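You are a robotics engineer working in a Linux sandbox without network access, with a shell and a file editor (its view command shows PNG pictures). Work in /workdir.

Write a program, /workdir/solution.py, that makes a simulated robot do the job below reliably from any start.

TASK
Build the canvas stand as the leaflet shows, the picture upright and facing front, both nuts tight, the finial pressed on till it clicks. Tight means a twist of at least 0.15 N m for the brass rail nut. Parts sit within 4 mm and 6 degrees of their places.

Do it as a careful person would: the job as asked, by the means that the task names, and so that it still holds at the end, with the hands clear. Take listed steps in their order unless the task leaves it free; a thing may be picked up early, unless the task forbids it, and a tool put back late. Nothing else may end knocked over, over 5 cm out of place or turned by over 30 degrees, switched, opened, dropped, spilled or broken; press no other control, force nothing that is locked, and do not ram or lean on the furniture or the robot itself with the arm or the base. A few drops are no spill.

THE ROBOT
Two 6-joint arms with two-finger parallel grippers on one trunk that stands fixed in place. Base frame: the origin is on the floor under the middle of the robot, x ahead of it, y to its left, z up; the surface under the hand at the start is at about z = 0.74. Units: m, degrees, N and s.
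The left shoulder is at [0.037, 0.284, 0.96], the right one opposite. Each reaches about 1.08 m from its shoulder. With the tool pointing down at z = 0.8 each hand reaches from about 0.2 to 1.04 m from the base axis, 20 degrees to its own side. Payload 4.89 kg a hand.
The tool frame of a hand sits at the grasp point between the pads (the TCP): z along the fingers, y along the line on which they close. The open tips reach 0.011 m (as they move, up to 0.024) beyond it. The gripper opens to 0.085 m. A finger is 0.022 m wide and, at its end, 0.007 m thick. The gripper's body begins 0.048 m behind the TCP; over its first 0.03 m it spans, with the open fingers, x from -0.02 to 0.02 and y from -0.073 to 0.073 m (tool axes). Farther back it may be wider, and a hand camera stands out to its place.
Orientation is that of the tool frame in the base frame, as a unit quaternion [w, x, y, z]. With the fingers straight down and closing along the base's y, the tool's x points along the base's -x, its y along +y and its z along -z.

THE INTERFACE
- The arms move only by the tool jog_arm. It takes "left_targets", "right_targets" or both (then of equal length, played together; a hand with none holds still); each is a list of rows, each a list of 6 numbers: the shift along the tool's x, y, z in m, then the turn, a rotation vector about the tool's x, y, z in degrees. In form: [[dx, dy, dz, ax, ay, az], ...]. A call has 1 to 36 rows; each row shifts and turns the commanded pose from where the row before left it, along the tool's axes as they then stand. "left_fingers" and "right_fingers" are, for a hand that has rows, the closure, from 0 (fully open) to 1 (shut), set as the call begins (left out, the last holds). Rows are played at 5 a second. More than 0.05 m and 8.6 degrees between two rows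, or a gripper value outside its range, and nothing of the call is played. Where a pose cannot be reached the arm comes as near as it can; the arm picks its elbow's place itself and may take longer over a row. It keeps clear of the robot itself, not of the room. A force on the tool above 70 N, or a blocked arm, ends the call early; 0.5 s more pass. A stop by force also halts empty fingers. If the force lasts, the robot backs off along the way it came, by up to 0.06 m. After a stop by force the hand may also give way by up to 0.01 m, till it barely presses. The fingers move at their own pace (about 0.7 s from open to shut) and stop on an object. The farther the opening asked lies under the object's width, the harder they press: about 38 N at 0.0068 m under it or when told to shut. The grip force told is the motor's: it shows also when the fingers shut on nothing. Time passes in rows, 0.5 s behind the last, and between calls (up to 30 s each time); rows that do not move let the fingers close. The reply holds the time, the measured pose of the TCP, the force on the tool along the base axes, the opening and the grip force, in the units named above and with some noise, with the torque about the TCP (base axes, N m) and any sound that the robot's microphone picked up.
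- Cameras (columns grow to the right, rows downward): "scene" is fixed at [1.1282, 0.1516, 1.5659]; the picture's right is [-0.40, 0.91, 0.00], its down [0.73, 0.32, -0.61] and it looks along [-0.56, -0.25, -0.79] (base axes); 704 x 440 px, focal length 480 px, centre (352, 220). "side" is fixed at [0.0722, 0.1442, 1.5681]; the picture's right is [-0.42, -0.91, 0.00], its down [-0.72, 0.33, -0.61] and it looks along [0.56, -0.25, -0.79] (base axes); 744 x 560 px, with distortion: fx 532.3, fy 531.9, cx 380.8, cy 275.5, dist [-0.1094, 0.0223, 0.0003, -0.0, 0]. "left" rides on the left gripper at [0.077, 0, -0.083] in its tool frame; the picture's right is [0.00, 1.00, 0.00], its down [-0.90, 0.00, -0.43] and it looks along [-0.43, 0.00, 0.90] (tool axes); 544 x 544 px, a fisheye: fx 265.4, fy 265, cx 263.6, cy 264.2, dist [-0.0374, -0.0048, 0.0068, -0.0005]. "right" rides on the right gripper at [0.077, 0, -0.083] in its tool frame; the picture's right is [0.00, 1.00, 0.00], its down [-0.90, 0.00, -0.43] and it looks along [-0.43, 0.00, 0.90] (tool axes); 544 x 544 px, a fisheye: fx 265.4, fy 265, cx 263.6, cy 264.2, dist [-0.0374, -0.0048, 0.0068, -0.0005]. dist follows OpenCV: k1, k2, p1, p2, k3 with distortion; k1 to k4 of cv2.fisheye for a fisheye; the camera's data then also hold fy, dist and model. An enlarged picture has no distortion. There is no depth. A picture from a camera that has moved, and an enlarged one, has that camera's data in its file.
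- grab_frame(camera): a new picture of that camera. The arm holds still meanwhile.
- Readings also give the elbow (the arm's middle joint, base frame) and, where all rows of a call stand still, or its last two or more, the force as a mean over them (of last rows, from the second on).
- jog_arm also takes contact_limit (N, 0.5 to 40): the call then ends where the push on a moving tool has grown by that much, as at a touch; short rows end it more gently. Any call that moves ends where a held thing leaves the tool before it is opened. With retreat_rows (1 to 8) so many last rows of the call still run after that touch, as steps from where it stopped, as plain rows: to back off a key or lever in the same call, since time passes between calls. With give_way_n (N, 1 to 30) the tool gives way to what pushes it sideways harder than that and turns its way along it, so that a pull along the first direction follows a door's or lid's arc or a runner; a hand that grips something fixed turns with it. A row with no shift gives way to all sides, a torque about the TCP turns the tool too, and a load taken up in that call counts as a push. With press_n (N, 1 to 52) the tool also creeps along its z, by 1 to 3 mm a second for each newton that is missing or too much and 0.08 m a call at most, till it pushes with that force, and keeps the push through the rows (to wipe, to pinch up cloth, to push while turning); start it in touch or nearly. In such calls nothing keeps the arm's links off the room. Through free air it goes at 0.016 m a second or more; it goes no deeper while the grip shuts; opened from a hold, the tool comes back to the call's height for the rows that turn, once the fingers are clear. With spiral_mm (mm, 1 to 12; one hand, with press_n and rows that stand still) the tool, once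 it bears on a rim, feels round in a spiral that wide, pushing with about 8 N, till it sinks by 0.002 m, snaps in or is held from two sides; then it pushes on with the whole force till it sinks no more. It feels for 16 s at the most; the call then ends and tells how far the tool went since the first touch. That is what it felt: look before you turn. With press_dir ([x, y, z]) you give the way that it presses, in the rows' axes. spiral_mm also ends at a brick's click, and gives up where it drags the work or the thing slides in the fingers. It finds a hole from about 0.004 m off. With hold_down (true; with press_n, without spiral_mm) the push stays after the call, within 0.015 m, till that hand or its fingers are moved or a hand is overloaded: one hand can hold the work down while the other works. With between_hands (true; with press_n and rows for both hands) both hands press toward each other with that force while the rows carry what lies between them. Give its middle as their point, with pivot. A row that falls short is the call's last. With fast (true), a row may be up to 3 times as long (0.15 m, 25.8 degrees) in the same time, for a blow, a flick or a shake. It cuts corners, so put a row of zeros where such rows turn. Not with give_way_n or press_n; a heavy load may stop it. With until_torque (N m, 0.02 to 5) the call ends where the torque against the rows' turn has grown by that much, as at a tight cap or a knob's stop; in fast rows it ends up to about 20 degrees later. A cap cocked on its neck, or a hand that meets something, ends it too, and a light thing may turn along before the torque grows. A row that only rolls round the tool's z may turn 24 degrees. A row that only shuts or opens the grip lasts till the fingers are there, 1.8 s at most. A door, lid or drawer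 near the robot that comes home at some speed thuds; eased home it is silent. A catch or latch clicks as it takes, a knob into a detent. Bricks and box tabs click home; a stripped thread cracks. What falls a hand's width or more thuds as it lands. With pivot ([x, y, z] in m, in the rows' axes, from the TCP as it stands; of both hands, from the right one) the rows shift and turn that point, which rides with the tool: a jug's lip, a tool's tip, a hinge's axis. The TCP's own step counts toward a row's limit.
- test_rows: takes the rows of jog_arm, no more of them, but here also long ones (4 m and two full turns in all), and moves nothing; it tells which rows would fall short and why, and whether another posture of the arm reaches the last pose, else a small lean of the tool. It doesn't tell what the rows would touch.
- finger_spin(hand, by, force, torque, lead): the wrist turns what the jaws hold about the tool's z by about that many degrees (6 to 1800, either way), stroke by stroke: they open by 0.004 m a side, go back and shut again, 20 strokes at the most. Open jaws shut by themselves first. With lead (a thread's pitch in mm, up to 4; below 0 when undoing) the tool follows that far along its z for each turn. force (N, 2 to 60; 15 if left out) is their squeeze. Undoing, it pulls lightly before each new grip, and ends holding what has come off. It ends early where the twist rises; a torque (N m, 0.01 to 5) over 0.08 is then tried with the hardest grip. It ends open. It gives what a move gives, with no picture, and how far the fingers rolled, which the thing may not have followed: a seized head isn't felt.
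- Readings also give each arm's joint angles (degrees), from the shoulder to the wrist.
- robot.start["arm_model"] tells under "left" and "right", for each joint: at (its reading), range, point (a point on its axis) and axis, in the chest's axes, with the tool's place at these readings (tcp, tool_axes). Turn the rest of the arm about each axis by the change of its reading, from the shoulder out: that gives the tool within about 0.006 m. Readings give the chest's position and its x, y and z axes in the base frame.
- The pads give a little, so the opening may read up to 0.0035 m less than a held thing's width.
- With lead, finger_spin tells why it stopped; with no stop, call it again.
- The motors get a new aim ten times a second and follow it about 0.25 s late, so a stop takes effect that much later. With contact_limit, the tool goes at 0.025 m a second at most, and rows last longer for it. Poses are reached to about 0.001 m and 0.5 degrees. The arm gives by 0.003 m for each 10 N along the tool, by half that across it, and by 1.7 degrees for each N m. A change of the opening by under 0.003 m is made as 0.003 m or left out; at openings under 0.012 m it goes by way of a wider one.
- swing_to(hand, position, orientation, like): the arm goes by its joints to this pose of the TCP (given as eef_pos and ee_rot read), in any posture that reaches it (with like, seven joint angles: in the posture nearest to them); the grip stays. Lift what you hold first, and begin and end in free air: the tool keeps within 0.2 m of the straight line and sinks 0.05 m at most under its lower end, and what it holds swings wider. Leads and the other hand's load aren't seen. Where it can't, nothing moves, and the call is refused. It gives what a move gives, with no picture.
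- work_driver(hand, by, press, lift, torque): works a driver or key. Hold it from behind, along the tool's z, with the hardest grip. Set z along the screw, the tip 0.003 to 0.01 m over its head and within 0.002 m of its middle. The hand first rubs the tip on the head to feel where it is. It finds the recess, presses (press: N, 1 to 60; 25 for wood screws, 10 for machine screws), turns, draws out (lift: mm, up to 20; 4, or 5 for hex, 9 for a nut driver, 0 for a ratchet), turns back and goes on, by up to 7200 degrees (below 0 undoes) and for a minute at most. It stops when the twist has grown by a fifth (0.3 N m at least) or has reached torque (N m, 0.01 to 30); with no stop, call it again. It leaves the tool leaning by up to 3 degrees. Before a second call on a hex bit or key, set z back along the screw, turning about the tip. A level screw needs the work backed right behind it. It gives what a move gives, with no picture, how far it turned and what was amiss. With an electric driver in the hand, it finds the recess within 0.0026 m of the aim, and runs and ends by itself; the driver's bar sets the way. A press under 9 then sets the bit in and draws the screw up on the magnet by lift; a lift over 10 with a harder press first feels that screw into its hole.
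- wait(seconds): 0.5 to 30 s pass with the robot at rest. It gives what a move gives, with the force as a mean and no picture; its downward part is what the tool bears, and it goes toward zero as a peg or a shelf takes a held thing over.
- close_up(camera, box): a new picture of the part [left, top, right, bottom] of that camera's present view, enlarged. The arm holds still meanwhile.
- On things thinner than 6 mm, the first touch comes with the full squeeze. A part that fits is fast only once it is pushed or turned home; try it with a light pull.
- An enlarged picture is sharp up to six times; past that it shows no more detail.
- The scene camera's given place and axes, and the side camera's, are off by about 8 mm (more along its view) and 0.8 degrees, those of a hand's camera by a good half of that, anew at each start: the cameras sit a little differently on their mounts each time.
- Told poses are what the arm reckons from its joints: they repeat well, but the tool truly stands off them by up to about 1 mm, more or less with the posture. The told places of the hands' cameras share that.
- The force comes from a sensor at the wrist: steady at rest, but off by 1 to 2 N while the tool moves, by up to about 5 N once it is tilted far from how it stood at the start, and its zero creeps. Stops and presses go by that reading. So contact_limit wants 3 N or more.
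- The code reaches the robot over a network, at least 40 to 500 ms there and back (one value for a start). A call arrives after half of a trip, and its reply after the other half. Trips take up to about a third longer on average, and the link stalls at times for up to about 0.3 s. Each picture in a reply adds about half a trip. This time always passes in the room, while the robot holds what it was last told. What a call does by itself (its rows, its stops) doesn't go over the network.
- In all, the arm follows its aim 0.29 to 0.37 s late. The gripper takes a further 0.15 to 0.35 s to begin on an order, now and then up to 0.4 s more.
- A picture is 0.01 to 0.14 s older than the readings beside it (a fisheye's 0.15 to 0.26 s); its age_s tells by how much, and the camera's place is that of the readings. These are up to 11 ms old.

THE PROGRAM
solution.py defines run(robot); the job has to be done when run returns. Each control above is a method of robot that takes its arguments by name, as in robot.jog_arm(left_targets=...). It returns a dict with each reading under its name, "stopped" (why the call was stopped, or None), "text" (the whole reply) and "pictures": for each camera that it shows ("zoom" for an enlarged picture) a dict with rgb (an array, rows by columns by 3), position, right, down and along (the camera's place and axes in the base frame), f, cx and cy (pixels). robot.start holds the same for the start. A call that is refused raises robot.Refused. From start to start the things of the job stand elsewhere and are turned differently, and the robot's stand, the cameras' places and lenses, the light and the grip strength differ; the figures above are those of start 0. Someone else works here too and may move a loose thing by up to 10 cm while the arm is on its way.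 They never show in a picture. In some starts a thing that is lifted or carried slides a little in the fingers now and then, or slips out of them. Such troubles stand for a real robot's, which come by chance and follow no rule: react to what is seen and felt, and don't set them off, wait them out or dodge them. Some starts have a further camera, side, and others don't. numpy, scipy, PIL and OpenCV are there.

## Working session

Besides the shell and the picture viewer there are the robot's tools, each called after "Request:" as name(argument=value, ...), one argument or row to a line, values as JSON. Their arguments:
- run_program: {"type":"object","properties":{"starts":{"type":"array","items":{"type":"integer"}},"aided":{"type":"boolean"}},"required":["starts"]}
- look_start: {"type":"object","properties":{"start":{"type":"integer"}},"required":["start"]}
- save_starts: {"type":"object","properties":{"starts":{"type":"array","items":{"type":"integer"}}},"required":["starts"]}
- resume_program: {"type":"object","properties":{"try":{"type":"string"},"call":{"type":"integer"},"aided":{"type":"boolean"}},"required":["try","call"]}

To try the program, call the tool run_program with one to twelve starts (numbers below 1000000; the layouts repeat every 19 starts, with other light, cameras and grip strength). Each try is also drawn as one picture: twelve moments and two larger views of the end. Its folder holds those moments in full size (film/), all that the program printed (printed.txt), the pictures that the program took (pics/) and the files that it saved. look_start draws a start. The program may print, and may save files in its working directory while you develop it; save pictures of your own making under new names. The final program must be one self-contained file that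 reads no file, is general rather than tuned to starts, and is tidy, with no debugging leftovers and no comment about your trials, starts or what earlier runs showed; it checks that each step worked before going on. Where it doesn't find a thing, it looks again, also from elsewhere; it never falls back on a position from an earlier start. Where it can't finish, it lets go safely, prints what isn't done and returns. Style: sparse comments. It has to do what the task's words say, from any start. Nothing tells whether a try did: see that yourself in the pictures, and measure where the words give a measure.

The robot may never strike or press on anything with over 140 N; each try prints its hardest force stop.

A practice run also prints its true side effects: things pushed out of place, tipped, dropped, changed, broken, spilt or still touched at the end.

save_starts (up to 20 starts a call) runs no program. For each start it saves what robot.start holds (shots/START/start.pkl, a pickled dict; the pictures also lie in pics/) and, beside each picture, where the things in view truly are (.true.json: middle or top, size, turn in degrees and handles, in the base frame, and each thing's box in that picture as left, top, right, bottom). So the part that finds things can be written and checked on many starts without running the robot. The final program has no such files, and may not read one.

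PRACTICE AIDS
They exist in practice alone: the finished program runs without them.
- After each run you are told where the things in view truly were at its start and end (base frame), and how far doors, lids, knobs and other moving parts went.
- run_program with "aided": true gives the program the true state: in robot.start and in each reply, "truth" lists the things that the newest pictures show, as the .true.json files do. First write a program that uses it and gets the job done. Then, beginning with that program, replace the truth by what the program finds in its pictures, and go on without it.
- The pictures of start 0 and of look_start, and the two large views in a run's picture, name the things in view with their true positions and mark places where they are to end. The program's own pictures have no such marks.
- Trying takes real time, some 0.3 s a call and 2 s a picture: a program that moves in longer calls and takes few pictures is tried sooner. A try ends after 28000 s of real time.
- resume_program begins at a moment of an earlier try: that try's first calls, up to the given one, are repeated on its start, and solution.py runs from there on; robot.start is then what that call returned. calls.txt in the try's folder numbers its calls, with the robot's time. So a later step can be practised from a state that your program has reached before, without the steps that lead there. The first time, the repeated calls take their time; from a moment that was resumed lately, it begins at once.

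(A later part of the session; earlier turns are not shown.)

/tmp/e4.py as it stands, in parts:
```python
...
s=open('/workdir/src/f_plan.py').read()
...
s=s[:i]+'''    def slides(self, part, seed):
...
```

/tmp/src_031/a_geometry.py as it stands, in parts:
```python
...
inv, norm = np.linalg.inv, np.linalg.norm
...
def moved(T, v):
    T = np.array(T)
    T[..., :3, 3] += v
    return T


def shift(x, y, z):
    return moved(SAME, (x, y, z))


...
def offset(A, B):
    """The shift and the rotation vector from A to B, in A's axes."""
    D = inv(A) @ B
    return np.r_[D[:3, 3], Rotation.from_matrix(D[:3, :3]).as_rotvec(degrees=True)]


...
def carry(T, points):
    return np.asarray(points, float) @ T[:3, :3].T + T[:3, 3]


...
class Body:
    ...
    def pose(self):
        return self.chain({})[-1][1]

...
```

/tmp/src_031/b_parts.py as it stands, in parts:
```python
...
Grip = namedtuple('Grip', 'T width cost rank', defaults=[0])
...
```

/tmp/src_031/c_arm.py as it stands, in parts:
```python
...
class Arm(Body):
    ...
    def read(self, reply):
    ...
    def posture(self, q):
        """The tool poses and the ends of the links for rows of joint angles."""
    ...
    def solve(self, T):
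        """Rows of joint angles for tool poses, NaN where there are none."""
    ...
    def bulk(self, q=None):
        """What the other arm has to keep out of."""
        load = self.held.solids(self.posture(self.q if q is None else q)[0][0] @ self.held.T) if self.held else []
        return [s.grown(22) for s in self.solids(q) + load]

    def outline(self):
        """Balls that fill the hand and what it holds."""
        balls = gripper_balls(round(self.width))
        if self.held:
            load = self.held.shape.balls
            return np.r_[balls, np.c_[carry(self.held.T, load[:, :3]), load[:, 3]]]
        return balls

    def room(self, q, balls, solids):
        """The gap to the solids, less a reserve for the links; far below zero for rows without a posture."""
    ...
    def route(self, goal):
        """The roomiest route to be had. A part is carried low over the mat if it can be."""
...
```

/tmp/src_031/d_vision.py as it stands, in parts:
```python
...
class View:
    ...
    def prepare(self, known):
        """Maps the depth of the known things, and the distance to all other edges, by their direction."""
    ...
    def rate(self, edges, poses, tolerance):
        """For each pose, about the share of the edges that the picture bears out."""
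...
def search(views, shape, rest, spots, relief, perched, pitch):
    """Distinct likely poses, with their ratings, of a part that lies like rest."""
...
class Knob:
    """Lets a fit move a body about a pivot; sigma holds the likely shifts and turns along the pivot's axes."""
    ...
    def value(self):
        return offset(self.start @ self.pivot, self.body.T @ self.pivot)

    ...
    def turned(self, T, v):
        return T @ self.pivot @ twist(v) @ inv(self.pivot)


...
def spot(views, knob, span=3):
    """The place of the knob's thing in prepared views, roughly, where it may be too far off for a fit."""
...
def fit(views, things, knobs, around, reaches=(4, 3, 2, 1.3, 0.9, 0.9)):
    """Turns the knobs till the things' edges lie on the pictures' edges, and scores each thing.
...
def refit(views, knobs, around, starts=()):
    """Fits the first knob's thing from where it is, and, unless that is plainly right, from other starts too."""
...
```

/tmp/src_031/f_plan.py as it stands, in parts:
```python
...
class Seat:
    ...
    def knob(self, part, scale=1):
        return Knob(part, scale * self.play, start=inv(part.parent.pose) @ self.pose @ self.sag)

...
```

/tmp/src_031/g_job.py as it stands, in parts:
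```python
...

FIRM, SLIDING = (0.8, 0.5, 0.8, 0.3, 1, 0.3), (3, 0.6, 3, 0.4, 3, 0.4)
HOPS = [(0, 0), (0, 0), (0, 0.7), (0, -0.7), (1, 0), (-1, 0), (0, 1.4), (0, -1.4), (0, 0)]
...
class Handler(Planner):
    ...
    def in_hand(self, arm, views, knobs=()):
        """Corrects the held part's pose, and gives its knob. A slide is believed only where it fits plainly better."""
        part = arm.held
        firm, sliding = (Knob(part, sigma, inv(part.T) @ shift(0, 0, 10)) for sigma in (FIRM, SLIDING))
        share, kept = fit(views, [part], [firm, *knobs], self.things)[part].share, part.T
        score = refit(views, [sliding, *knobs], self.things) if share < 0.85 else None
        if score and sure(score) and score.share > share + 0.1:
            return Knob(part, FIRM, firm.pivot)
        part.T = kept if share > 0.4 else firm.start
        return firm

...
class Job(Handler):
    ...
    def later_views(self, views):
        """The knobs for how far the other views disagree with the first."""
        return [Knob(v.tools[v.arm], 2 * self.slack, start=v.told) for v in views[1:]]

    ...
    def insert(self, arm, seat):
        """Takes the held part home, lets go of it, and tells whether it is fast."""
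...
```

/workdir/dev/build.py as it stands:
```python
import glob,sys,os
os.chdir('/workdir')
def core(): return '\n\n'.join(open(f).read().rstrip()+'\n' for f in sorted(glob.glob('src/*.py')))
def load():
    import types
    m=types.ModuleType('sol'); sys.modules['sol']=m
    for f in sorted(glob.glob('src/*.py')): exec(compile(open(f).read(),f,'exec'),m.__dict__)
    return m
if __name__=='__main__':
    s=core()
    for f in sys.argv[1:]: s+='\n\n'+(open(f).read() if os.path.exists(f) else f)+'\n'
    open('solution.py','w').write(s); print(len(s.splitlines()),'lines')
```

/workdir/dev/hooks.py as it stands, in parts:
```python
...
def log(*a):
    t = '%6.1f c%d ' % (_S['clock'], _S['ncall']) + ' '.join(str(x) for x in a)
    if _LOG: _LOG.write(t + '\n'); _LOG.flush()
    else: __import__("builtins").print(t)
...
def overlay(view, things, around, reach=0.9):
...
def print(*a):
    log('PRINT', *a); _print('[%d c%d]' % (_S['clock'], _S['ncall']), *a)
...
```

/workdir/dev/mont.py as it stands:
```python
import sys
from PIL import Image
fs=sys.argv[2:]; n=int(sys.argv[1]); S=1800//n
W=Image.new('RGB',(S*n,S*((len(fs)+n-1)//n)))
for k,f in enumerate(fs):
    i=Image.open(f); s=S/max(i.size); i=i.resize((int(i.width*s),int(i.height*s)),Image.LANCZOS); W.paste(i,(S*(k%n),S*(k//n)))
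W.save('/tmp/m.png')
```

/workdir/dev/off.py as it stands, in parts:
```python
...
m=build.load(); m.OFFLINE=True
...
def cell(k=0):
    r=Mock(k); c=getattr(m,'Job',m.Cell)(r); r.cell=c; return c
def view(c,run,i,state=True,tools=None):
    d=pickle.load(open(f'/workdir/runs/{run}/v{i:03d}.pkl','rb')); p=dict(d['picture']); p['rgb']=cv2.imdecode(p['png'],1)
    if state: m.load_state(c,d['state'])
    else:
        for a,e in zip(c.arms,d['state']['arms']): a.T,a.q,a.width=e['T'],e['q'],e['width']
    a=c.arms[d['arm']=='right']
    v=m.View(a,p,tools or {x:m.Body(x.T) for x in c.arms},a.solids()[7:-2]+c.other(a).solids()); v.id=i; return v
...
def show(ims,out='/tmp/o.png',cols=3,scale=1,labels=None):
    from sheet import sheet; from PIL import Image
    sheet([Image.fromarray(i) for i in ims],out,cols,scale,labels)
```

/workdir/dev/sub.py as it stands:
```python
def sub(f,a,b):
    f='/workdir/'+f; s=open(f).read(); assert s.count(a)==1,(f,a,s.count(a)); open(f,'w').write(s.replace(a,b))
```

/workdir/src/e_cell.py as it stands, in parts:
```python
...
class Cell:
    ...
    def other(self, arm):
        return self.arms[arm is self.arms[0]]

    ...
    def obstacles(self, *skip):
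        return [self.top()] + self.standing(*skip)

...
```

View /tmp/m.png

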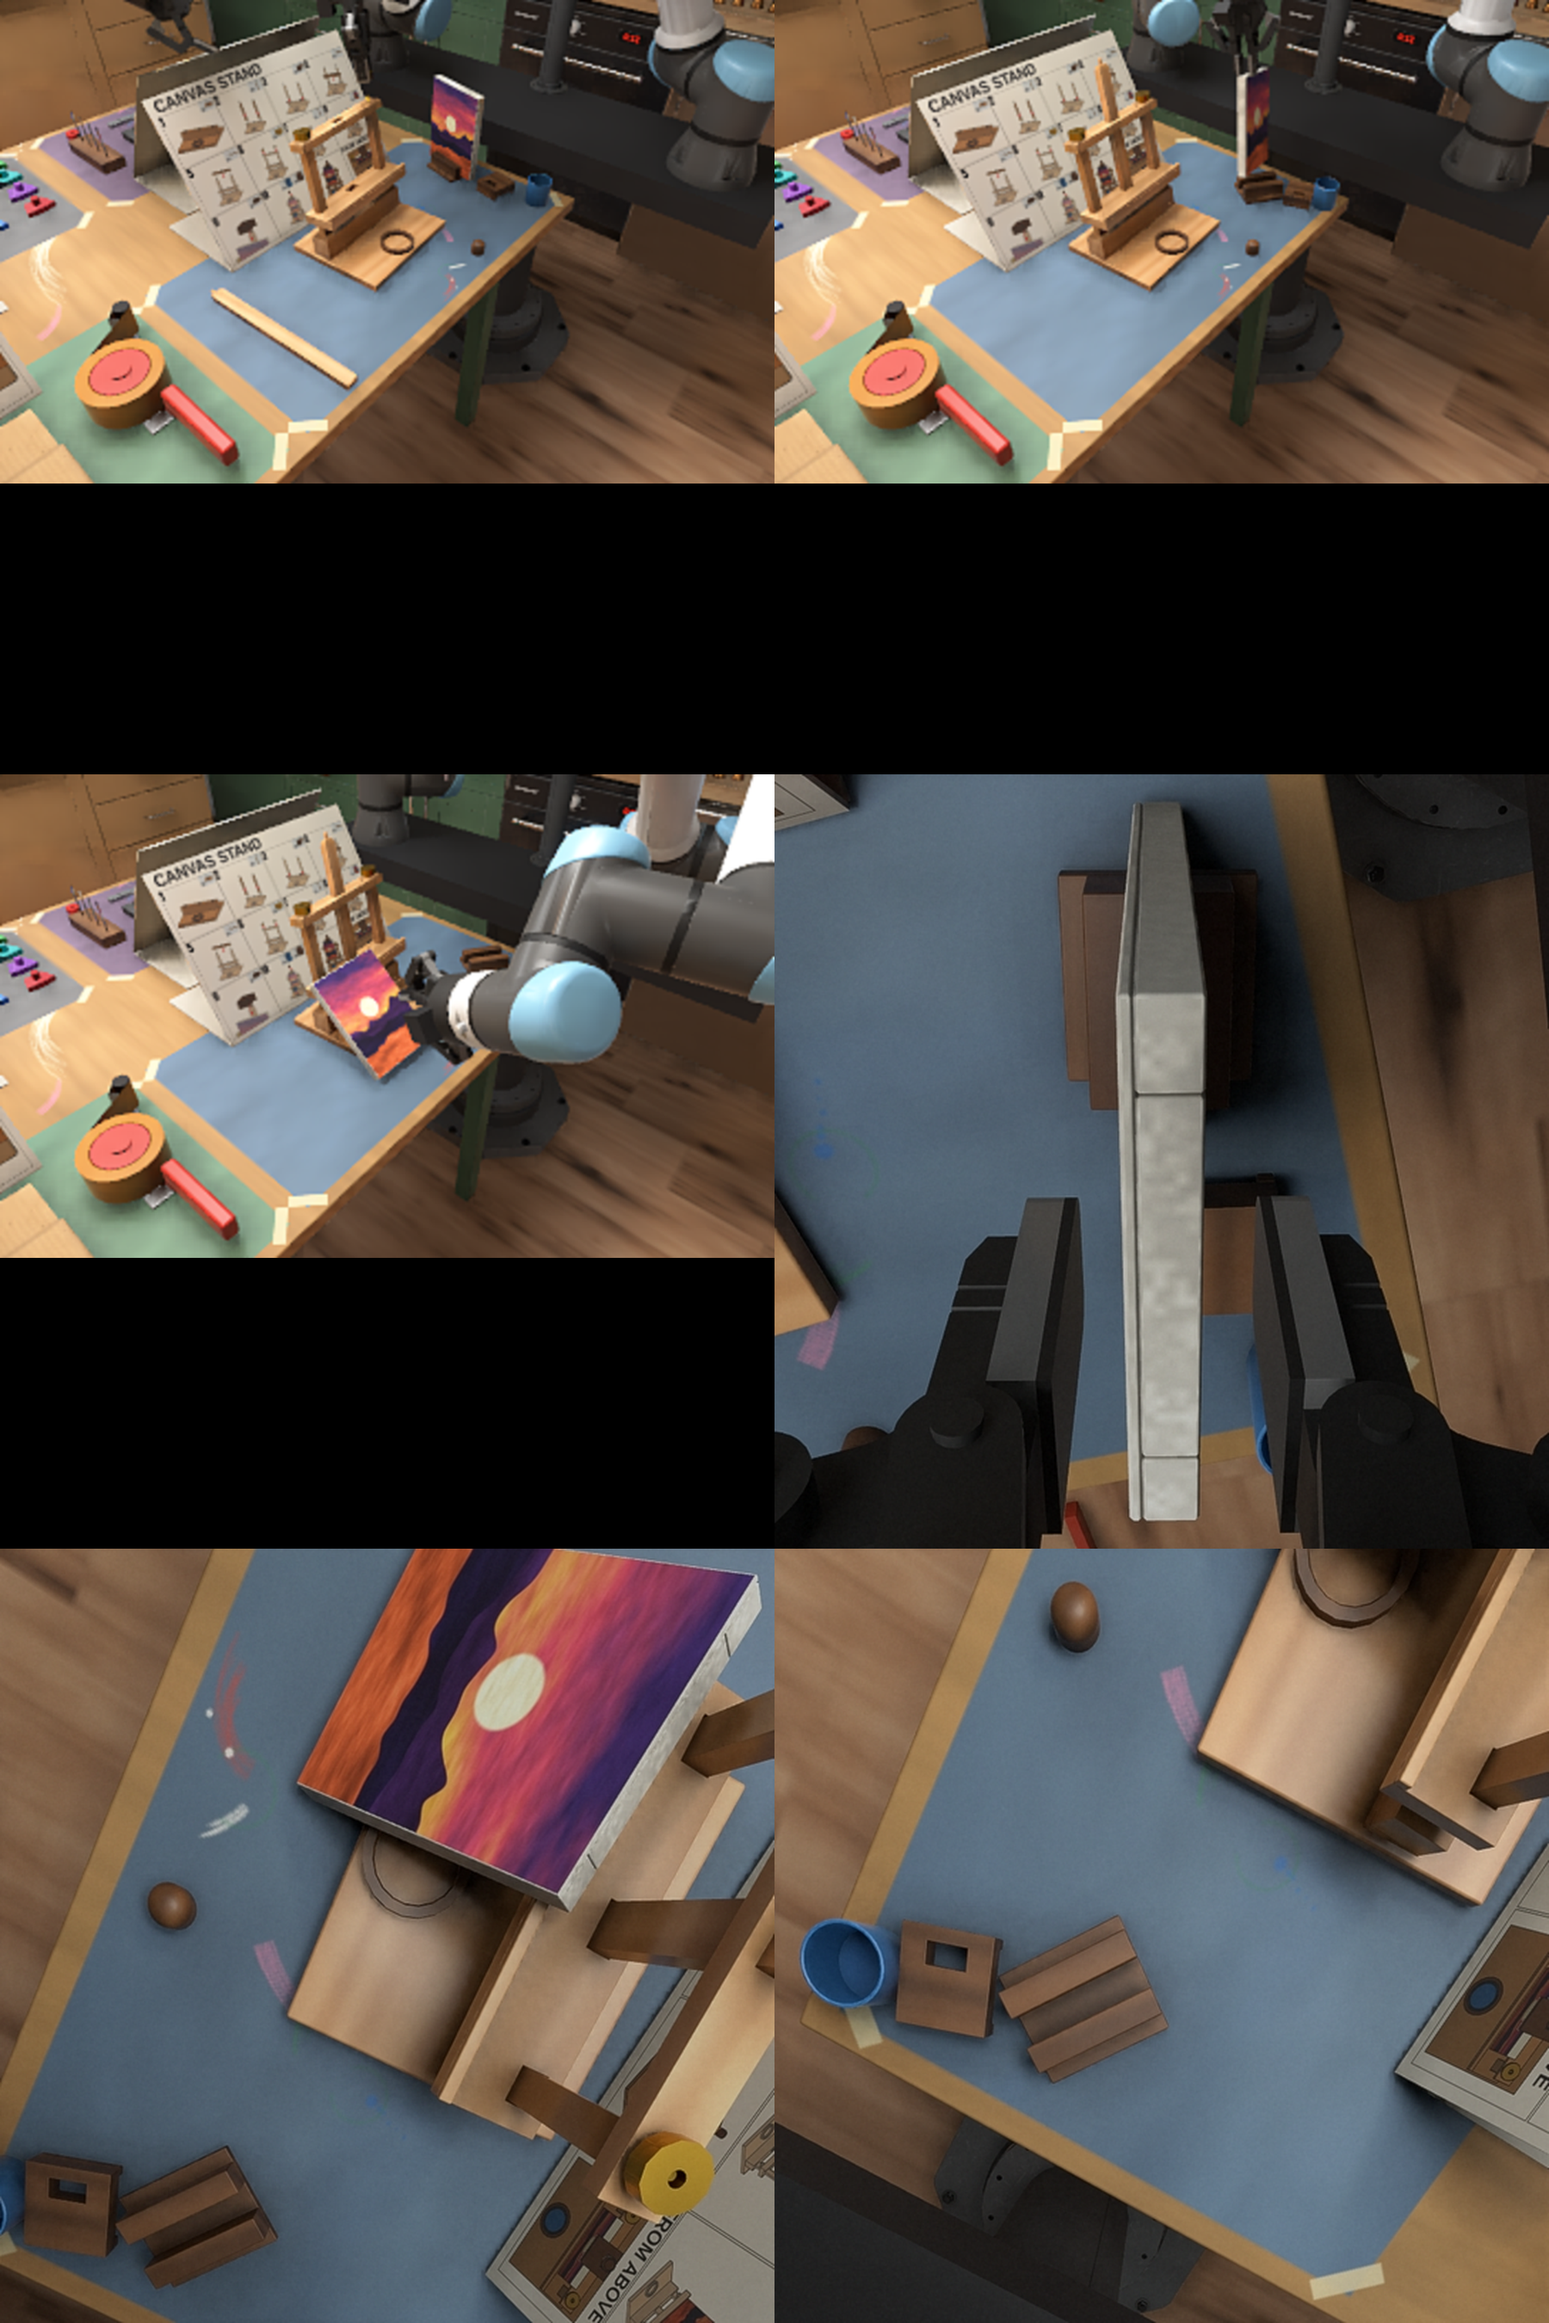

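```bash
cd /workdir; sed -n '374,376p' runs/031_start1029/calls.txt | cut -c1-400; grep -n "block" src/b_parts.py; cat > /tmp/rt.py <<'EOF'
import sys; sys.path.insert(0,'/workdir/dev')
from off import *
c=cell(3); v=view(c,'031_start1029',137)
a=c.arms[0]; cv=[t for t in c.things if t.shape.name=='canvas'][0]; bl=[t for t in c.things if t.shape.name=='block'][0]
print('canvas',cv.middle,cv.pose[:3,0],'block',bl.middle,bl.pose[:3,0],[ (s.T[:3,3],s.half) for s in bl.solids()])
d=pickle.load(open('/workdir/runs/031_start1029/v138.pkl','rb'))['state']
goal=d['arms'][0]['q']; G=d['arms'][0]['grasp']
T=m.moved(a.T,[-.3,-.4,983.7-958.1]); a.T=T; a.q=a.solve(T)[0]; a.width=16
a.held=cv; cv.parent=a; cv.T=m.inv(G[0]); a.grasp=m.Grip(*G)
a.trail=[a.rest,a.rest]
balls,solids=a.outline(), c.obstacles(cv)+c.other(a).bulk()
print('slack',a.room(np.array([a.q,goal]),balls,solids), a.q, goal)
legs=a.route(goal)
for leg in legs:
    P=a.posture(leg)[0]
    print(len(leg),P[-1][:3,3],P[-1][:3,2],'room',a.room(leg,balls,solids).min(),'block',a.room(leg,balls,bl.solids()).min(),'low',min(m.carry(T@cv.T,cv.shape.corners)[:,2].min() for T in P))
print(cv.shape.balls.shape, cv.shape.balls[:,3].max(), np.unique(cv.shape.balls[:,0].round()),np.unique(cv.shape.balls[:,2].round()))
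EOF
python3 /tmp/rt.py 2>&1 | tail -20
```

```text
374 1080.5 s jog_arm
375 1084.5 s jog_arm
376 1090.8 s jog_arm
274:def block_shape():
275:    s = Shape('block')
340:SHAPES = {s.name: s for s in (foot_shape(), leaflet_shape(), canvas_shape(), block_shape(), ledge_shape(), mast_shape(),
canvas [303.4  -8.9 837.9] [ 0.2  1.  -0. ] block [303.7  -8.4 755.8] [-0.2 -1.  -0. ] [(array([303.7,  -8.4, 743.8]), array([40., 35.,  4.])), (array([318.8, -12.2, 759.8]), array([40. ,  6.5, 12. ])), (array([288.7,  -4.6, 759.8]), array([40. ,  6.5, 12. ]))]
slack [30.  20.2] [ 49.1   6.8 106.8 113.7  89.9 125.1] [  29.9   36.8   53.4   83.5  100.2 -144.7]
   0.0 c1 route left 6 legs 0.2s
15 [399.1   0.9 976.2] [ 0. -0. -1.] room 28.217195663627535 block 28.217195663627535 low 794.5037887340351
19 [366.9  75.  965.9] [ 0.  0. -1.] room 23.514050330132502 block 30.0 low 783.8476264994617
53 [ 346.9   39.9 1005.9] [-0.   0.2 -1. ] room 23.514050330132502 block 24.345880220786988 low 783.8476264994617
12 [428.4  42.4 991.6] [-0.   0.2 -1. ] room 30.0 block 30.0 low 811.8874639047556
29 [ 608.8   56.6 1066.5] [-0.   0.2 -1. ] room 30.0 block 30.0 low 811.8874639047556
17 [ 637.1  -17.  1050.7] [-0.   0.2 -1. ] room 20.210973815519942 block 30.0 low 870.9689099922754
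(173, 4) 8.0 [-65. -57. -46. -34. -23. -11.   0.  11.  23.  34.  46.  57.  65.] [  0.   8.  20.  31.  43.  55.  67.  78.  90. 102. 113. 125. 137. 149. 160. 172. 180.]
```

```bash
cd /workdir; python3 - <<'EOF'
import re,glob
for f in sorted(glob.glob('runs/02[7]_*/log.txt')+glob.glob('runs/03*/log.txt')):
    L=open(f).read().split('\n')
    i=next((k for k,l in enumerate(L) if ' plan canvas' in l),None)
    if i is None: continue
    J=[l for l in L[i:] if 'jog_arm' in l or ' grasp ' in l or ' route ' in l]
    g=next((k for k,l in enumerate(J) if ' grasp ' in l),None)
    F=lambda l:re.search(r'F (\[[^]]*\]) M (\[[^]]*\])',l).groups()
    print(f.split('/')[1],re.search(r'at \[[^]]*\] z \[[^]]*\]',L[i]).group(0),F(J[g-2])[0],F(J[g-1])[0],F(J[g+1])[0],J[g+2].split()[4:6])
EOF
python3 - <<'EOF'
from PIL import Image
im=Image.open('/workdir/runs/031_start1029/film/07_1080s.png'); print(im.size)
w,h=im.size; im.crop((int(w*.5),int(h*.1),int(w*.8),int(h*.55))).resize((900,850),Image.LANCZOS).save('/tmp/c.png')
EOF
```

```text
027_start1007 at [ 46.    0.  181.4] z [-0.  0. -1.] [ 0.1 -1.1  0.8] [ 0.2 -1.   1. ] [ 0.3 -1.  -1.4] ['2', 'legs']
027_start1008 at [ 46.    0.  181.4] z [-0.  0. -1.] [ 0.5 -0.4  1.7] [ 0.5 -0.1  1.6] [0.3 0.4 1.1] ['3', 'legs']
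027_start1009 at [ 47.5   0.  183.7] z [ 0.2 -0.3 -0.9] [ 0.1  0.1 -0.2] [ 0.3 -0.1 -0.6] [-0.2 -0.4 -1.8] ['4', 'legs']
027_start1010 at [-46.    0.  181.4] z [-0.  0. -1.] [0.4 0.2 1.3] [0.4 0.1 1.5] [ 0.4  0.1 -0.2] ['3', 'legs']
027_start1011 at [ 43.3   0.  182.8] z [ 0.2 -0.6 -0.8] [ 0.1 -0.4  0.4] [-0.5  0.3  0.9] [-0.2 -0.3 -0.7] ['5', 'legs']
027_start1013 at [ 46.    0.  181.4] z [-0.  0. -1.] [-0.1  0.5  0.6] [0.  0.2 0.7] [ 0.3 -0.1 -0.5] ['4', 'legs']
027_start1014 at [-46.    0.  181.4] z [-0. -0. -1.] [-0.5  0.5  0.7] [-0.4  0.9  0.6] [-0.1  1.1 -1.5] ['3', 'legs']
027_start1020 at [-46.    0.  181.4] z [-0. -0. -1.] [ 0.7  0.1 -0.2] [ 0.5  0.1 -0.2] [ 0.4  0.  -1.5] ['3', 'legs']
027_start1021 at [-46.    0.  181.4] z [-0. -0. -1.] [-0.3  0.4  0.9] [-0.2  0.1  0.6] [-0.3  0.5 -0.8] ['2', 'legs']
027_start1023 at [ 46.    0.  181.4] z [-0.  0. -1.] [-1.4  0.6  1.1] [-1.4  0.4  1.3] [-1.7 -0.6 -0.1] ['5', 'legs']
027_start1024 at [ 46.    0.  181.4] z [-0.  0. -1.] [ 1.4 -0.6  1. ] [ 0.6 -0.7  1.1] [ 0.3 -0.7 -0.1] ['4', 'legs']
030_start1026 at [ 46.    0.  181.4] z [-0.  0. -1.] [ 0.7 -0.6  0.6] [ 0.5 -0.6  0.7] [ 0.8 -0.6 -1.1] ['2', 'legs']
030_start1027 at [ 46.    0.  181.4] z [-0.  0. -1.] [ 2.  -0.7  0.9] [ 1.4 -1.2  1.2] [ 2.1 -0.6  0. ] ['3', 'legs']
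030_start1028 at [ 47.5   0.  183.7] z [ 0.2 -0.3 -0.9] [ 0.7 -0.4 -0.6] [ 0.5 -0.3 -0.2] [ 0.2 -0.7 -1.5] ['3', 'legs']
030_start1031 at [ 47.5   0.  183.7] z [-0.  -0.3 -0.9] [-0.8 -0.1 -0.6] [-0.8 -0.2 -0.4] [-0.7 -0.4 -2.4] ['4', 'legs']
030_start1032 at [ 46.    0.  181.4] z [-0.  0. -1.] [0.2 0.8 0. ] [0.2 0.9 0.1] [-0.3  0.9 -1.6] ['4', 'legs']
030_start1034 at [ 46.    0.  181.4] z [-0.  0. -1.] [-0.1 -0.2  1.7] [-0.2 -1.1  1.5] [ 0.  -0.3  0.1] ['4', 'legs']
030_start1035 at [ 46.    0.  181.4] z [-0. -0. -1.] [-0.4 -0.5 -0.2] [-0.1 -0.6  0. ] [ 0.   0.  -1.6] ['2', 'legs']
031_start1029 at [-46.    0.  181.4] z [-0.  0. -1.] [0.7 0.2 0.1] [0.6 0.  0. ] [ 0.7  0.  -0.8] ['6', 'legs']
031_start1030 at [ 43.3   0.  182.8] z [ 0.2 -0.6 -0.8] [-0.9  0.8 -0.3] [-0.5  0.5  0.1] [-0.8  0.3 -1.2] ['5', 'legs']
031_start1037 at [ 46.    0.  181.4] z [-0.  0. -1.] [0.7 0.7 0.4] [0.6 0.6 0.1] [ 0.7  1.3 -1.4] ['2', 'legs']
031_start1038 at [ 46.    0.  181.4] z [-0.  0. -1.] [-0.1  1.1  1. ] [-0.2  0.9  1. ] [0.  0.9 0.2] ['4', 'legs']
031_start1039 at [-46.    0.  181.4] z [-0.  0. -1.] [0.3 0.3 0. ] [0.5 0.  0.3] [ 0.3  0.  -1.2] ['4', 'legs']
031_start1040 at [-46.    0.  181.4] z [-0.  0. -1.] [-1.3 -1.   0. ] [-1.2 -0.7  0. ] [-0.7 -0.5 -1.8] ['3', 'legs']
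031_start1042 at [-46.    0.  181.4] z [-0.  0. -1.] [0.7 0.9 0.3] [0.7 0.7 1.1] [ 0.8 -0.1 -1. ] ['4', 'legs']
031_start1043 at [-46.    0.  181.4] z [-0.  0. -1.] [0.6 0.9 0.8] [0.5 0.8 1.1] [ 0.4  0.9 -0.2] ['1', 'legs']
031_start1044 at [ 46.    0.  181.4] z [-0.  0. -1.] [-0.3 -0.1 -0.4] [-0.4 -0.1  0. ] [-0.2 -0.3 -2.3] ['4', 'legs']
031_start1045 at [ 46.    0.  181.4] z [-0.  0. -1.] [-0.3 -1.2  0.4] [-0.5 -1.2  0.5] [-0.7 -0.7 -1.6] ['2', 'legs']
031_start1046 at [ 46.    0.  181.4] z [-0.  0. -1.] [-1.   0.3  1.5] [-0.6  0.   1.7] [-1.1  0.2 -0.1] ['3', 'legs']
031_start1047 at [ 47.5   0.  183.7] z [ 0.2 -0.3 -0.9] [0.7 0.1 0.4] [0.1 0.4 0.8] [ 1.  -0.4 -0.7] ['3', 'legs']
(640, 400)
```

View /tmp/c.png

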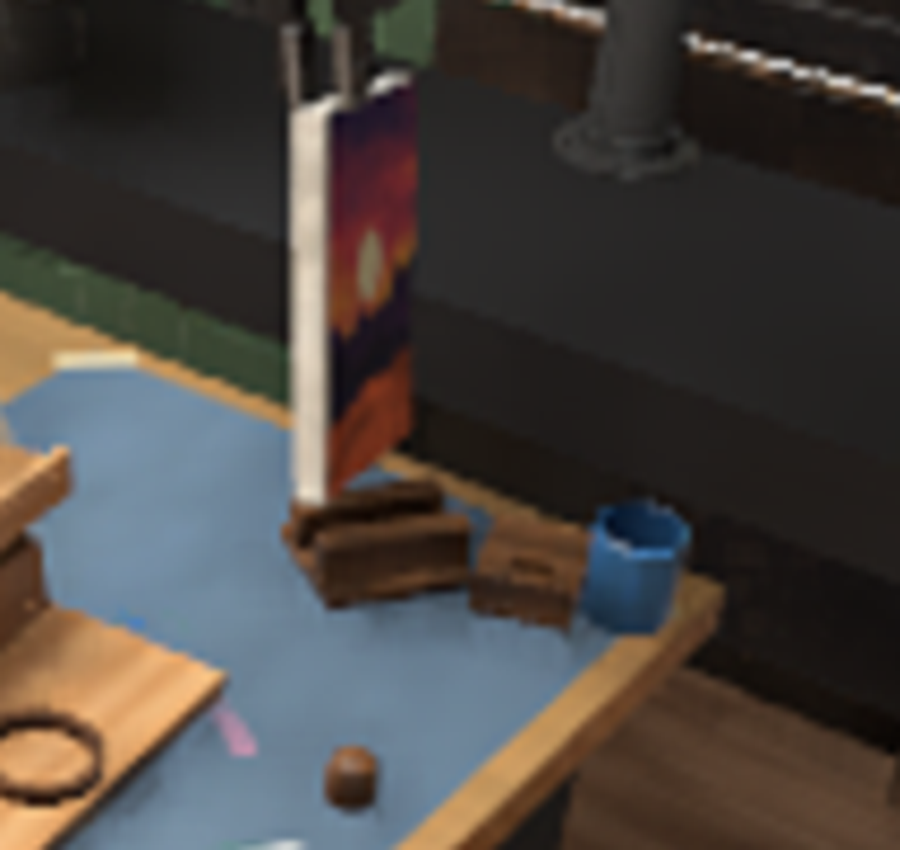

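```bash
cd /workdir; ls runs/031_start1029/f18[0-2]*; python3 dev/mont.py 2 runs/031_start1029/f182_138.jpg runs/031_start1029/f182_139.jpg | tail -1
```

```text
runs/031_start1029/f180_138.jpg
runs/031_start1029/f180_139.jpg
runs/031_start1029/f182_138.jpg
runs/031_start1029/f182_139.jpg
```

View /tmp/m.png

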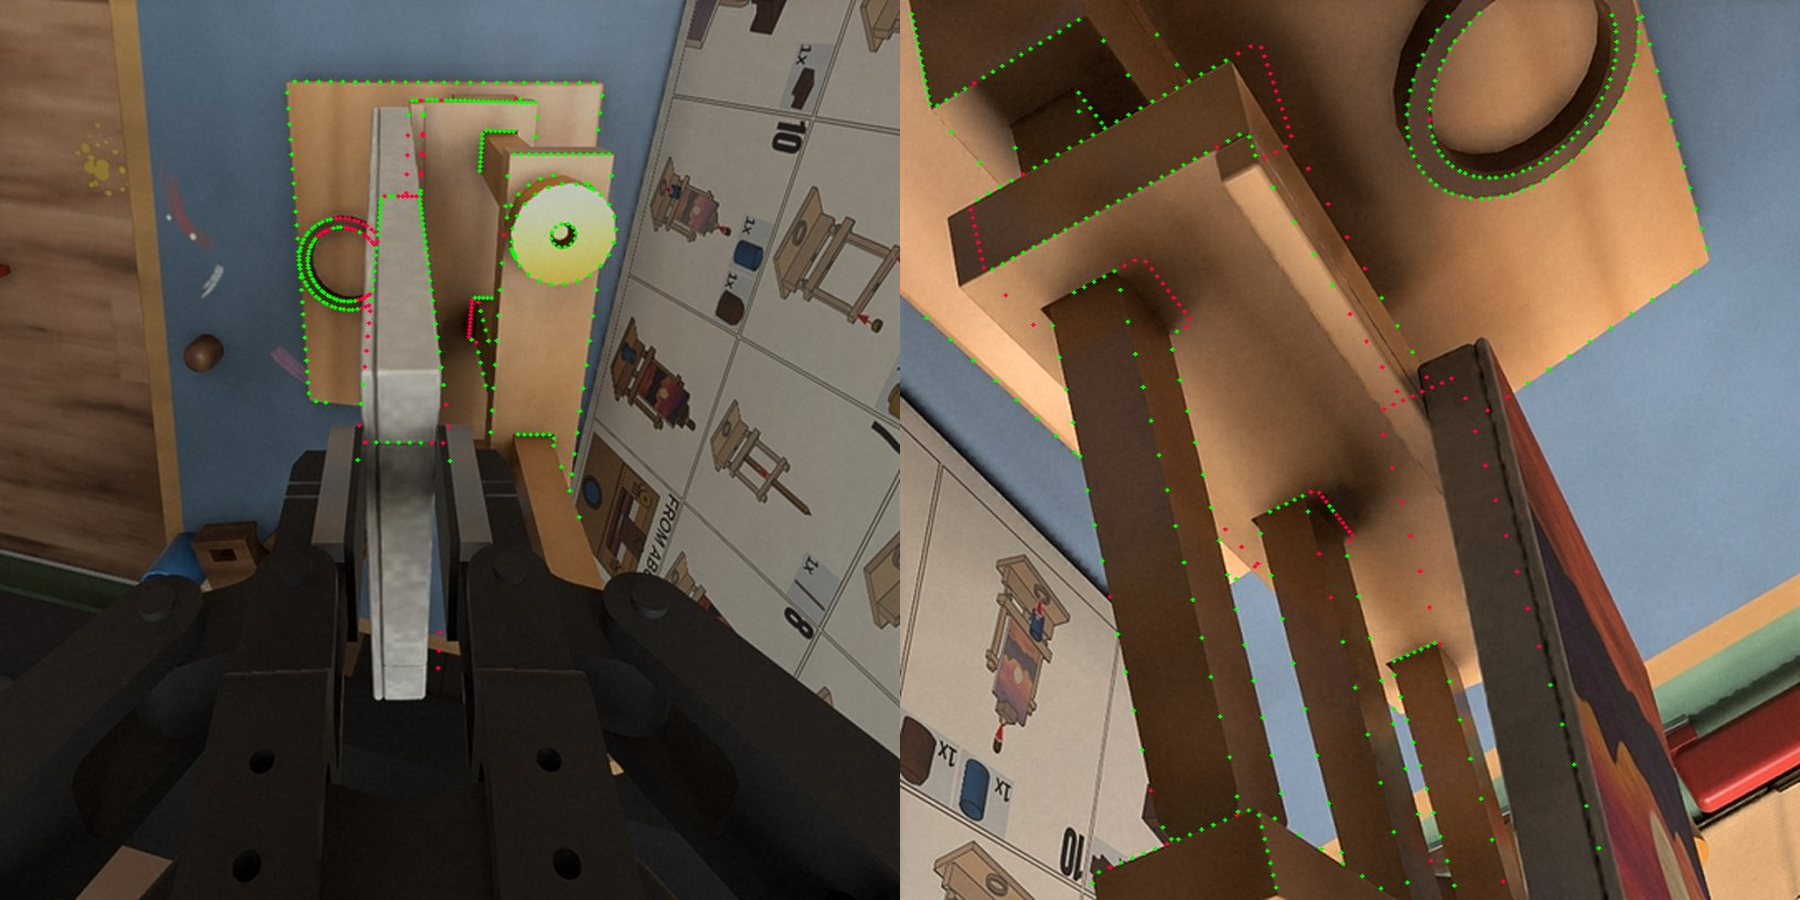

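```bash
cd /workdir; sed -n '/^class Shape/,/^def /p' src/b_parts.py | head -60; sed -n '/^def canvas_shape/,/^def block/p' src/b_parts.py; python3 - <<'EOF'
import sys; sys.path.insert(0,'dev')
from sub import sub
sub('src/g_job.py','''FIRM, SLIDING = (0.8, 0.5, 0.8, 0.3, 1, 0.3), (3, 0.6, 3, 0.4, 3, 0.4)''','''FIRM, SLIDING, SWUNG = (0.8, 0.5, 0.8, 0.3, 1, 0.3), (3, 0.6, 3, 0.4, 3, 0.4), (3, 0, 3, 0, 10, 0)''')
sub('src/g_job.py','''        firm, sliding = (Knob(part, sigma, inv(part.T) @ shift(0, 0, 10)) for sigma in (FIRM, SLIDING))
        share, kept = fit(views, [part], [firm, *knobs], self.things)[part].share, part.T
        score = refit(views, [sliding, *knobs], self.things) if share < 0.85 else None
''','''        firm, sliding, swung = (Knob(part, sigma, inv(part.T) @ shift(0, 0, 10)) for sigma in (FIRM, SLIDING, SWUNG))
        share, kept, starts = fit(views, [part], [firm, *knobs], self.things)[part].share, part.T, []
        if share < 0.75 and part.shape.radius > 60:
            for view in views:
                view.prepare([t for t in self.things if t is not part])
            starts.append(spot(views, swung))
        score = refit(views, [sliding, *knobs], self.things, starts) if share < 0.85 else None
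''')
EOF
cat > /tmp/ih.py <<'EOF'
import sys,re,glob; sys.path.insert(0,'/workdir/dev')
from off import *
m._quiet[0]=1; m.log=lambda *a:None
c=cell(3); sp=m.spot
runs=sys.argv[1:]
for run in runs:
    L=open(f'/workdir/runs/{run}/log.txt').read().split('\n'); n=0
    for l in L:
        g=re.search(r' fit \d+ views \[([\d, ]+)\] (upright|mast|rail|ledge|canvas)\(([\d.]+) [\d.]+ \d+\) [\d.]+s$',l)
        if not g or float(g[3])>=.75: continue
        ids=[int(x) for x in g[1].split(',')]; res=[]
        for new in (0,1):
            v=view(c,run,ids[0]); vs=[v]+[view(c,run,i,False,v.tools) for i in ids[1:]]
            a=v.arm
            if not a.held: break
            m.spot=sp if new else (lambda views,knob,span=3:knob.body.T)
            T0=a.held.T; c.in_hand(a,vs,c.later_views(vs)); P=m.shift(0,0,10)
            res.append((m.offset(P,a.held.T@m.inv(T0)@P),m.fit(vs,[a.held],[m.Knob(a.held,m.FIRM)],c.things)[a.held].share))
        n+=1
        if len(res)==2 and np.abs(res[0][0]-res[1][0]).max()>1: print(run,ids,g[2],g[3],res[0][0],'%.2f'%res[0][1],res[1][0],'%.2f'%res[1][1],flush=True)
    print(run,n,end='; ',flush=True)
EOF
python3 /tmp/ih.py 031_start1029 2>&1 | tail
```

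```text
class Shape:
    def __init__(self, name, spins=1, warm=True):
        """spins is how often the part repeats about its z, 0 for a round one."""
        self.name, self.spins, self.warm = name, spins, warm
        self.edges, self.solids, self.grips = [], [], []

    def line(self, a, b, n1, n2, T=SAME, smooth=False, count=None):
        a, b = np.array([a, b], float)
        count = count or int(np.clip(norm(b - a) / 2, 1, 24))
        axes = np.array([unit(b - a), n1, n2]) @ T[:3, :3].T
        for t in (np.arange(count) + 0.7) / (count + 0.4):
            self.edges.append(np.r_[carry(T, a + (b - a) * t), axes.ravel(), smooth])

    def rim(self, outline, z, up=1, T=SAME, hole=False):
        for a, b in zip(outline, outline[1:] + outline[:1]):
            side = up * Z if hole else unit(np.array([b[1] - a[1], a[0] - b[0], 0.0]))
            self.line([*a, z], [*b, z], up * Z, side, T)

    def hole(self, outline, z0, z1, T=SAME):
        self.rim(outline, z0, -1, T, True)
        self.rim(outline, z1, 1, T, True)

    def loft(self, sections, T=SAME):
        """A body through pairs of an outline and a height."""
        self.rim(*sections[0], -1, T)
        self.rim(*sections[-1], 1, T)
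        rings = [np.c_[outline, np.full(len(outline), z)] for outline, z in sections]
        for lower, upper in zip(rings, rings[1:]):
            sides = unit(np.cross(np.roll(lower, -1, 0) - lower, upper - lower))
            for edge in zip(lower, upper, sides, np.roll(sides, 1, 0)):
                self.line(*edge, T)

    def prism(self, outline, z0, z1, T=SAME):
        self.loft([(outline, z0), (outline, z1)], T)

    def lathe(self, profile):
        below = None
        for (r0, z0), (r1, z1) in zip(profile, profile[1:]):
            slope = np.degrees(np.arctan2(r0 - r1, z1 - z0))
            for a in range(0, 360, 15):
                start, face = heading(a) * r0 + z0 * Z, heading(a + 7.5, slope)
                if r1:
                    count = int(np.clip((z1 - z0) / 2, 1, 6))
                    self.line(start, heading(a) * r1 + z1 * Z, heading(a - 7.5, slope), face, smooth=True, count=count)
                if below is not None:
                    self.line(start, heading(a + 15) * r0 + z0 * Z, heading(a + 7.5, below), face, smooth=True, count=1)
            below = slope

    def drum(self, r, z0, z1):
        self.lathe([(r, z0), (r, z1)])
        outline = circle(r, sides=16 if r < 10 else 24)
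        self.rim(outline, z0, -1)
        self.rim(outline, z1, 1)
        self.solids.append(rod(z0 * Z, z1 * Z, r))

    def grip(self, point, across, down, width, tilts, cost=0.0):
        """The fingers come along down, tilted about across, and reach as far as point."""
        for tilt, side in itertools.product(tilts, (1, -1)):
            T = frame(point, down, across) @ turn(0, tilt, 0)
            corner = -11 * np.clip(tilt / 30, -1, 1)
def canvas_shape():
    s = Shape('canvas')
    s.prism(rectangle(130, 16), 0, 180)
    s.edges = [e for e in s.edges if e[2] > 0 or abs(e[0]) > 42]
    s.solids = [box((-65, 65), (-8, 8), (0, 180))]
    for x in (36, -36, 46, -46):
        s.grip((x, 0, 157), Y, -Z, 16, (0, 20, -20, 40, -40), abs(x) / 40)
    s.finish([Z])
    s.rests[0] = shift(0, 0, 8) @ s.rests[0]
    return s


def block_shape():
031_start1029 1; 
```

```bash
cd /workdir; cat > /tmp/ih2.py <<'EOF'
import sys,re,glob; sys.path.insert(0,'/workdir/dev')
from off import *
m._quiet[0]=1
c=cell(3); run='031_start1029'
v=view(c,run,138); vs=[v,view(c,run,139,False,v.tools)]; a=v.arm; p=a.held; T0=p.T; piv=m.inv(T0)@m.shift(0,0,10)
for x in vs: x.prepare([t for t in c.things if t is not p])
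for ang in range(-30,31,3):
    k=m.Knob(p,m.SLIDING,piv,T0); p.T=k.turned(T0,np.array([0,0,0,0,ang,0.]))
    r=sum(x.rate(p.shape.edges[:250],(x.tools[a].T@p.T)[None],6) for x in vs)
    s=m.fit(vs,[p],[k],c.things,(6,4,3,2,1.3,.9,.9))[p]; print(ang,r.round(2).tolist(),np.round(s,2).tolist(),k.value())
for i in range(3):
    p.T=T0; k=m.Knob(p,m.SWUNG,piv); p.T=m.spot(vs,k); print(k.value())
k=m.Knob(p,m.SLIDING,piv,T0); print(m.fit(vs,[p],[k],c.things),k.value())
show([m.overlay(x,[p],c.things) for x in vs],cols=2)
EOF
python3 /tmp/ih2.py 2>&1 | tail -30
```

```text
-30 [0.35] [0.31, 0.15, 17.0] [  1.6   0.4 -10.2  -0.9 -19.1  -0.3]
-27 [0.38] [0.29, 0.21, 16.0] [  2.3   0.3 -10.8  -0.6 -18.1  -0.6]
-24 [0.39] [0.29, 0.04, 34.0] [  3.1   0.9  -5.6  -0.7 -12.9  -1.4]
-21 [0.41] [0.35, 0.24, 36.0] [  4.4   0.7  -6.2  -0.3 -10.   -0.7]
-18 [0.39] [0.46, 0.24, 56.0] [ 5.4  0.3 -5.9 -1.3 -6.7 -0.9]
-15 [0.56] [0.5, 0.06, 65.0] [-2.   1.4  2.8 -0.9 -2.9 -1.5]
-12 [0.56] [0.47, 0.01, 52.0] [-1.5  1.3  2.4 -0.8 -2.4 -0.8]
-9 [0.59] [0.47, 0.03, 61.0] [-0.2  1.2  1.2 -0.6 -1.  -1.4]
-6 [0.6] [0.52, 0.04, 65.0] [ 1.5  1.1 -1.5 -0.6 -1.3 -1.6]
-3 [0.63] [0.52, 0.04, 65.0] [ 1.5  1.1 -1.5 -0.6 -1.3 -1.6]
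0 [0.64] [0.58, 0.26, 67.0] [-1.3  0.4  5.4 -0.   3.7  1.2]
3 [0.67] [0.59, 0.39, 68.0] [-1.4  0.3  5.6  0.   3.9  1.8]
6 [0.71] [0.64, 0.13, 79.0] [ 2.5  0.6  3.5  0.8 10.  -0.2]
9 [0.75] [0.64, 0.13, 79.0] [ 2.5  0.6  3.6  0.8 10.1 -0.2]
12 [0.92] [0.55, 0.14, 67.0] [ 4.8  0.4  1.4  0.6 12.1 -0.5]
15 [0.96] [0.74, 0.19, 92.0] [ 2.2 -0.2  8.6  0.6 12.7  0.9]
18 [0.98] [0.67, 0.23, 81.0] [-3.2 -0.6  1.2 -0.2 18.1  0.8]
21 [0.96] [0.61, 0.12, 78.0] [-2.3 -0.6  1.5 -0.4 20.2  0.5]
24 [0.96] [0.61, 0.12, 78.0] [-2.4 -0.6  1.4 -0.4 20.2  0.5]
27 [0.93] [0.5, 0.08, 74.0] [-6.1 -0.2  8.8 -0.4 25.4 -0.1]
30 [0.89] [0.45, 0.24, 62.0] [-5.4 -0.1  9.9 -0.4 29.1  0.3]
[-6.  -0.   7.8  0.  21.1 -0. ]
[-6.  -0.   7.8  0.  21.1 -0. ]
[-6.  -0.   7.8  0.  21.1 -0. ]
{<sol.Thing object at 0x7f7e7a104600>: Score(share=np.float64(0.5757575757575758), worst=np.float64(0.27279145967855445), count=np.int64(76))} [-6.5 -0.2  7.2 -0.2 21.8 -0. ]
```

View /tmp/o.png

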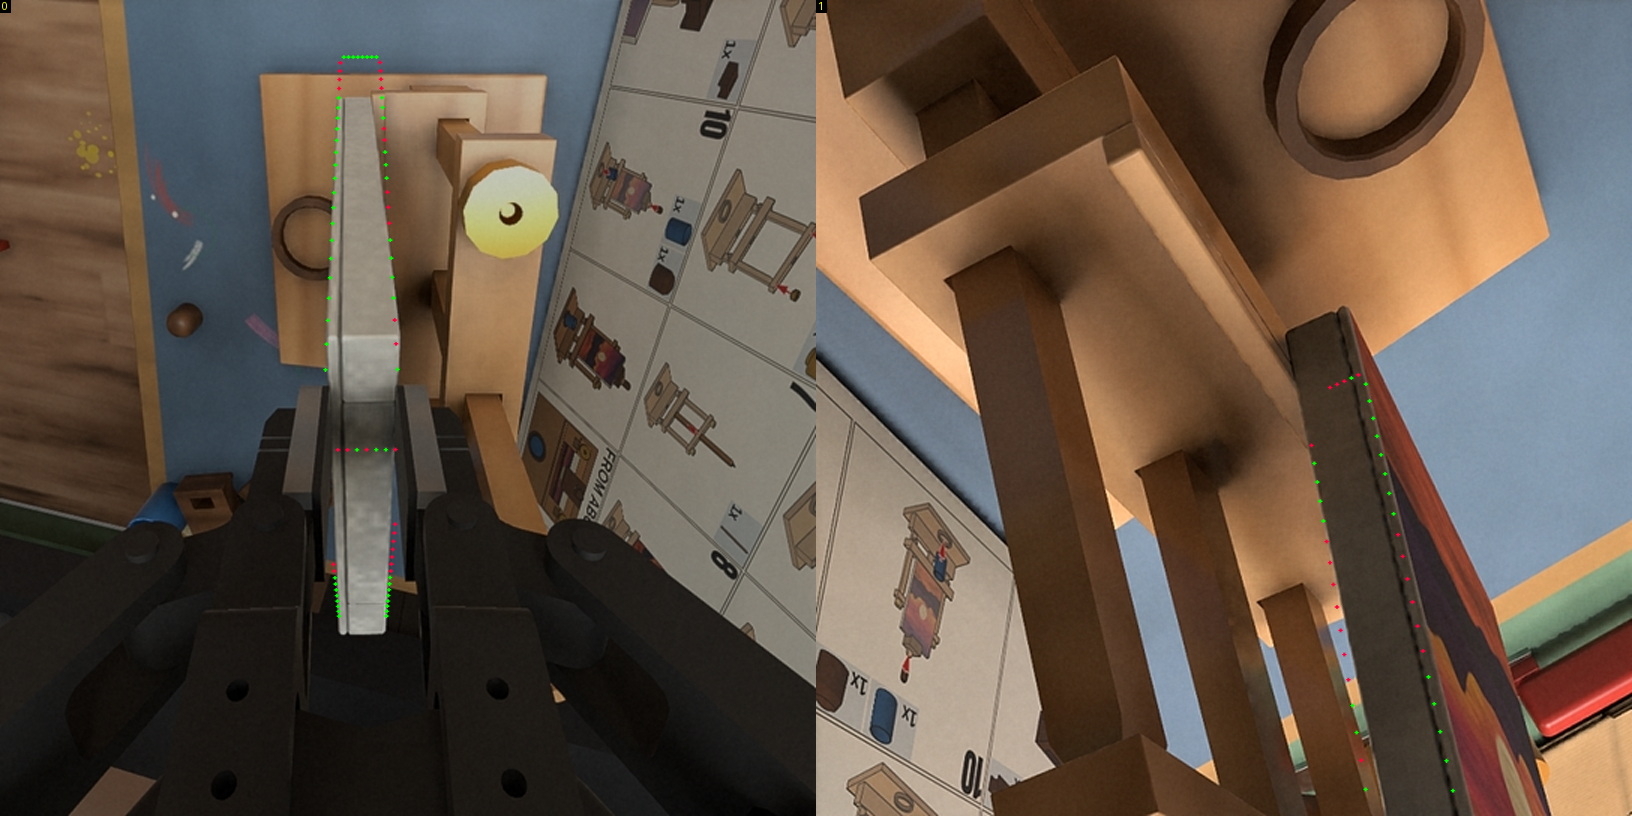

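```bash
cd /workdir; cat > /tmp/ih2.py <<'EOF'
import sys,re,glob; sys.path.insert(0,'/workdir/dev')
from off import *
m._quiet[0]=1
c=cell(3); run='031_start1029'
v=view(c,run,138); vs=[v,view(c,run,139,False,v.tools)]; a=v.arm; p=a.held; T0=p.T; piv=m.inv(T0)@m.shift(0,0,10)
for x in vs: x.prepare([t for t in c.things if t is not p])
rng=np.random.default_rng(0); k=m.Knob(p,m.SLIDING,piv,T0)
V=rng.uniform(-1,1,(40000,6))*[30,0,20,0,30,0]+[0,0,12,0,0,0]; P=k.turned(T0,V)
r=sum(x.rate(p.shape.edges[:250],x.tools[a].T@P,4) for x in vs); res=[]
for i in np.argsort(-r)[:14]:
    p.T=P[i]; k2=m.Knob(p,m.SLIDING,piv); s=m.fit(vs,[p],[k2],c.things)[p]; print(V[i][[0,2,4]],r[i].round(2).tolist(),np.round(s,2).tolist(),k.value()); res.append((s.share,i,p.T))
p.T=max(res)[2]
show([m.overlay(x,[p],c.things) for x in vs],cols=2,scale=.7)
EOF
python3 /tmp/ih2.py 2>&1 | tail -30
```

```text
[ 7.6 20.9 10.3] 1.06 [0.77, 0.77, 105.0] [ 7.9 -0.1 20.5  0.5 10.4 -0.2]
[ 7.7 20.3 11.1] 1.04 [0.77, 0.77, 105.0] [ 7.9 -0.1 20.5  0.5 10.4 -0.2]
[ 6.  21.  10.6] 1.03 [0.77, 0.77, 105.0] [ 7.9 -0.1 20.5  0.5 10.4 -0.2]
[ 6.5 22.5 13.2] 1.03 [0.73, 0.76, 104.0] [ 7.5 -0.  22.   0.5 11.6 -0.3]
[ 9.  19.2 10.6] 1.03 [0.77, 0.77, 105.0] [ 7.9 -0.1 20.5  0.5 10.4 -0.2]
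[ 9.5 20.9 10.2] 1.02 [0.77, 0.77, 105.0] [ 7.9 -0.1 20.5  0.5 10.4 -0.2]
[ 7.4 23.9 13.8] 1.02 [0.6, 0.7, 93.0] [ 6.9  0.2 24.8  1.  14.  -0.3]
[-3.5 18.9 14.9] 1.02 [0.72, 0.68, 96.0] [-4.4 -0.5 16.8  0.3 14.9 -0.1]
[ 7.9 21.  11.7] 1.02 [0.74, 0.77, 104.0] [ 7.6 -0.  21.9  0.5 11.6 -0.3]
[ 8.3 24.5 14.4] 1.02 [0.58, 0.64, 88.0] [ 7.   0.2 24.7  0.9 14.  -0.2]
[ 7.6 22.8 10.9] 1.02 [0.77, 0.77, 106.0] [ 7.9 -0.1 20.5  0.5 10.4 -0.2]
[ 7.1 19.7 12.1] 1.02 [0.74, 0.77, 104.0] [ 7.6 -0.  21.9  0.5 11.6 -0.3]
[ 6.2 21.4 13.4] 1.02 [0.62, 0.68, 94.0] [ 7.   0.1 24.7  0.3 14.  -0.4]
[ 5.9 22.9 11.4] 1.01 [0.77, 0.77, 106.0] [ 7.8 -0.1 20.5  0.5 10.4 -0.2]
```

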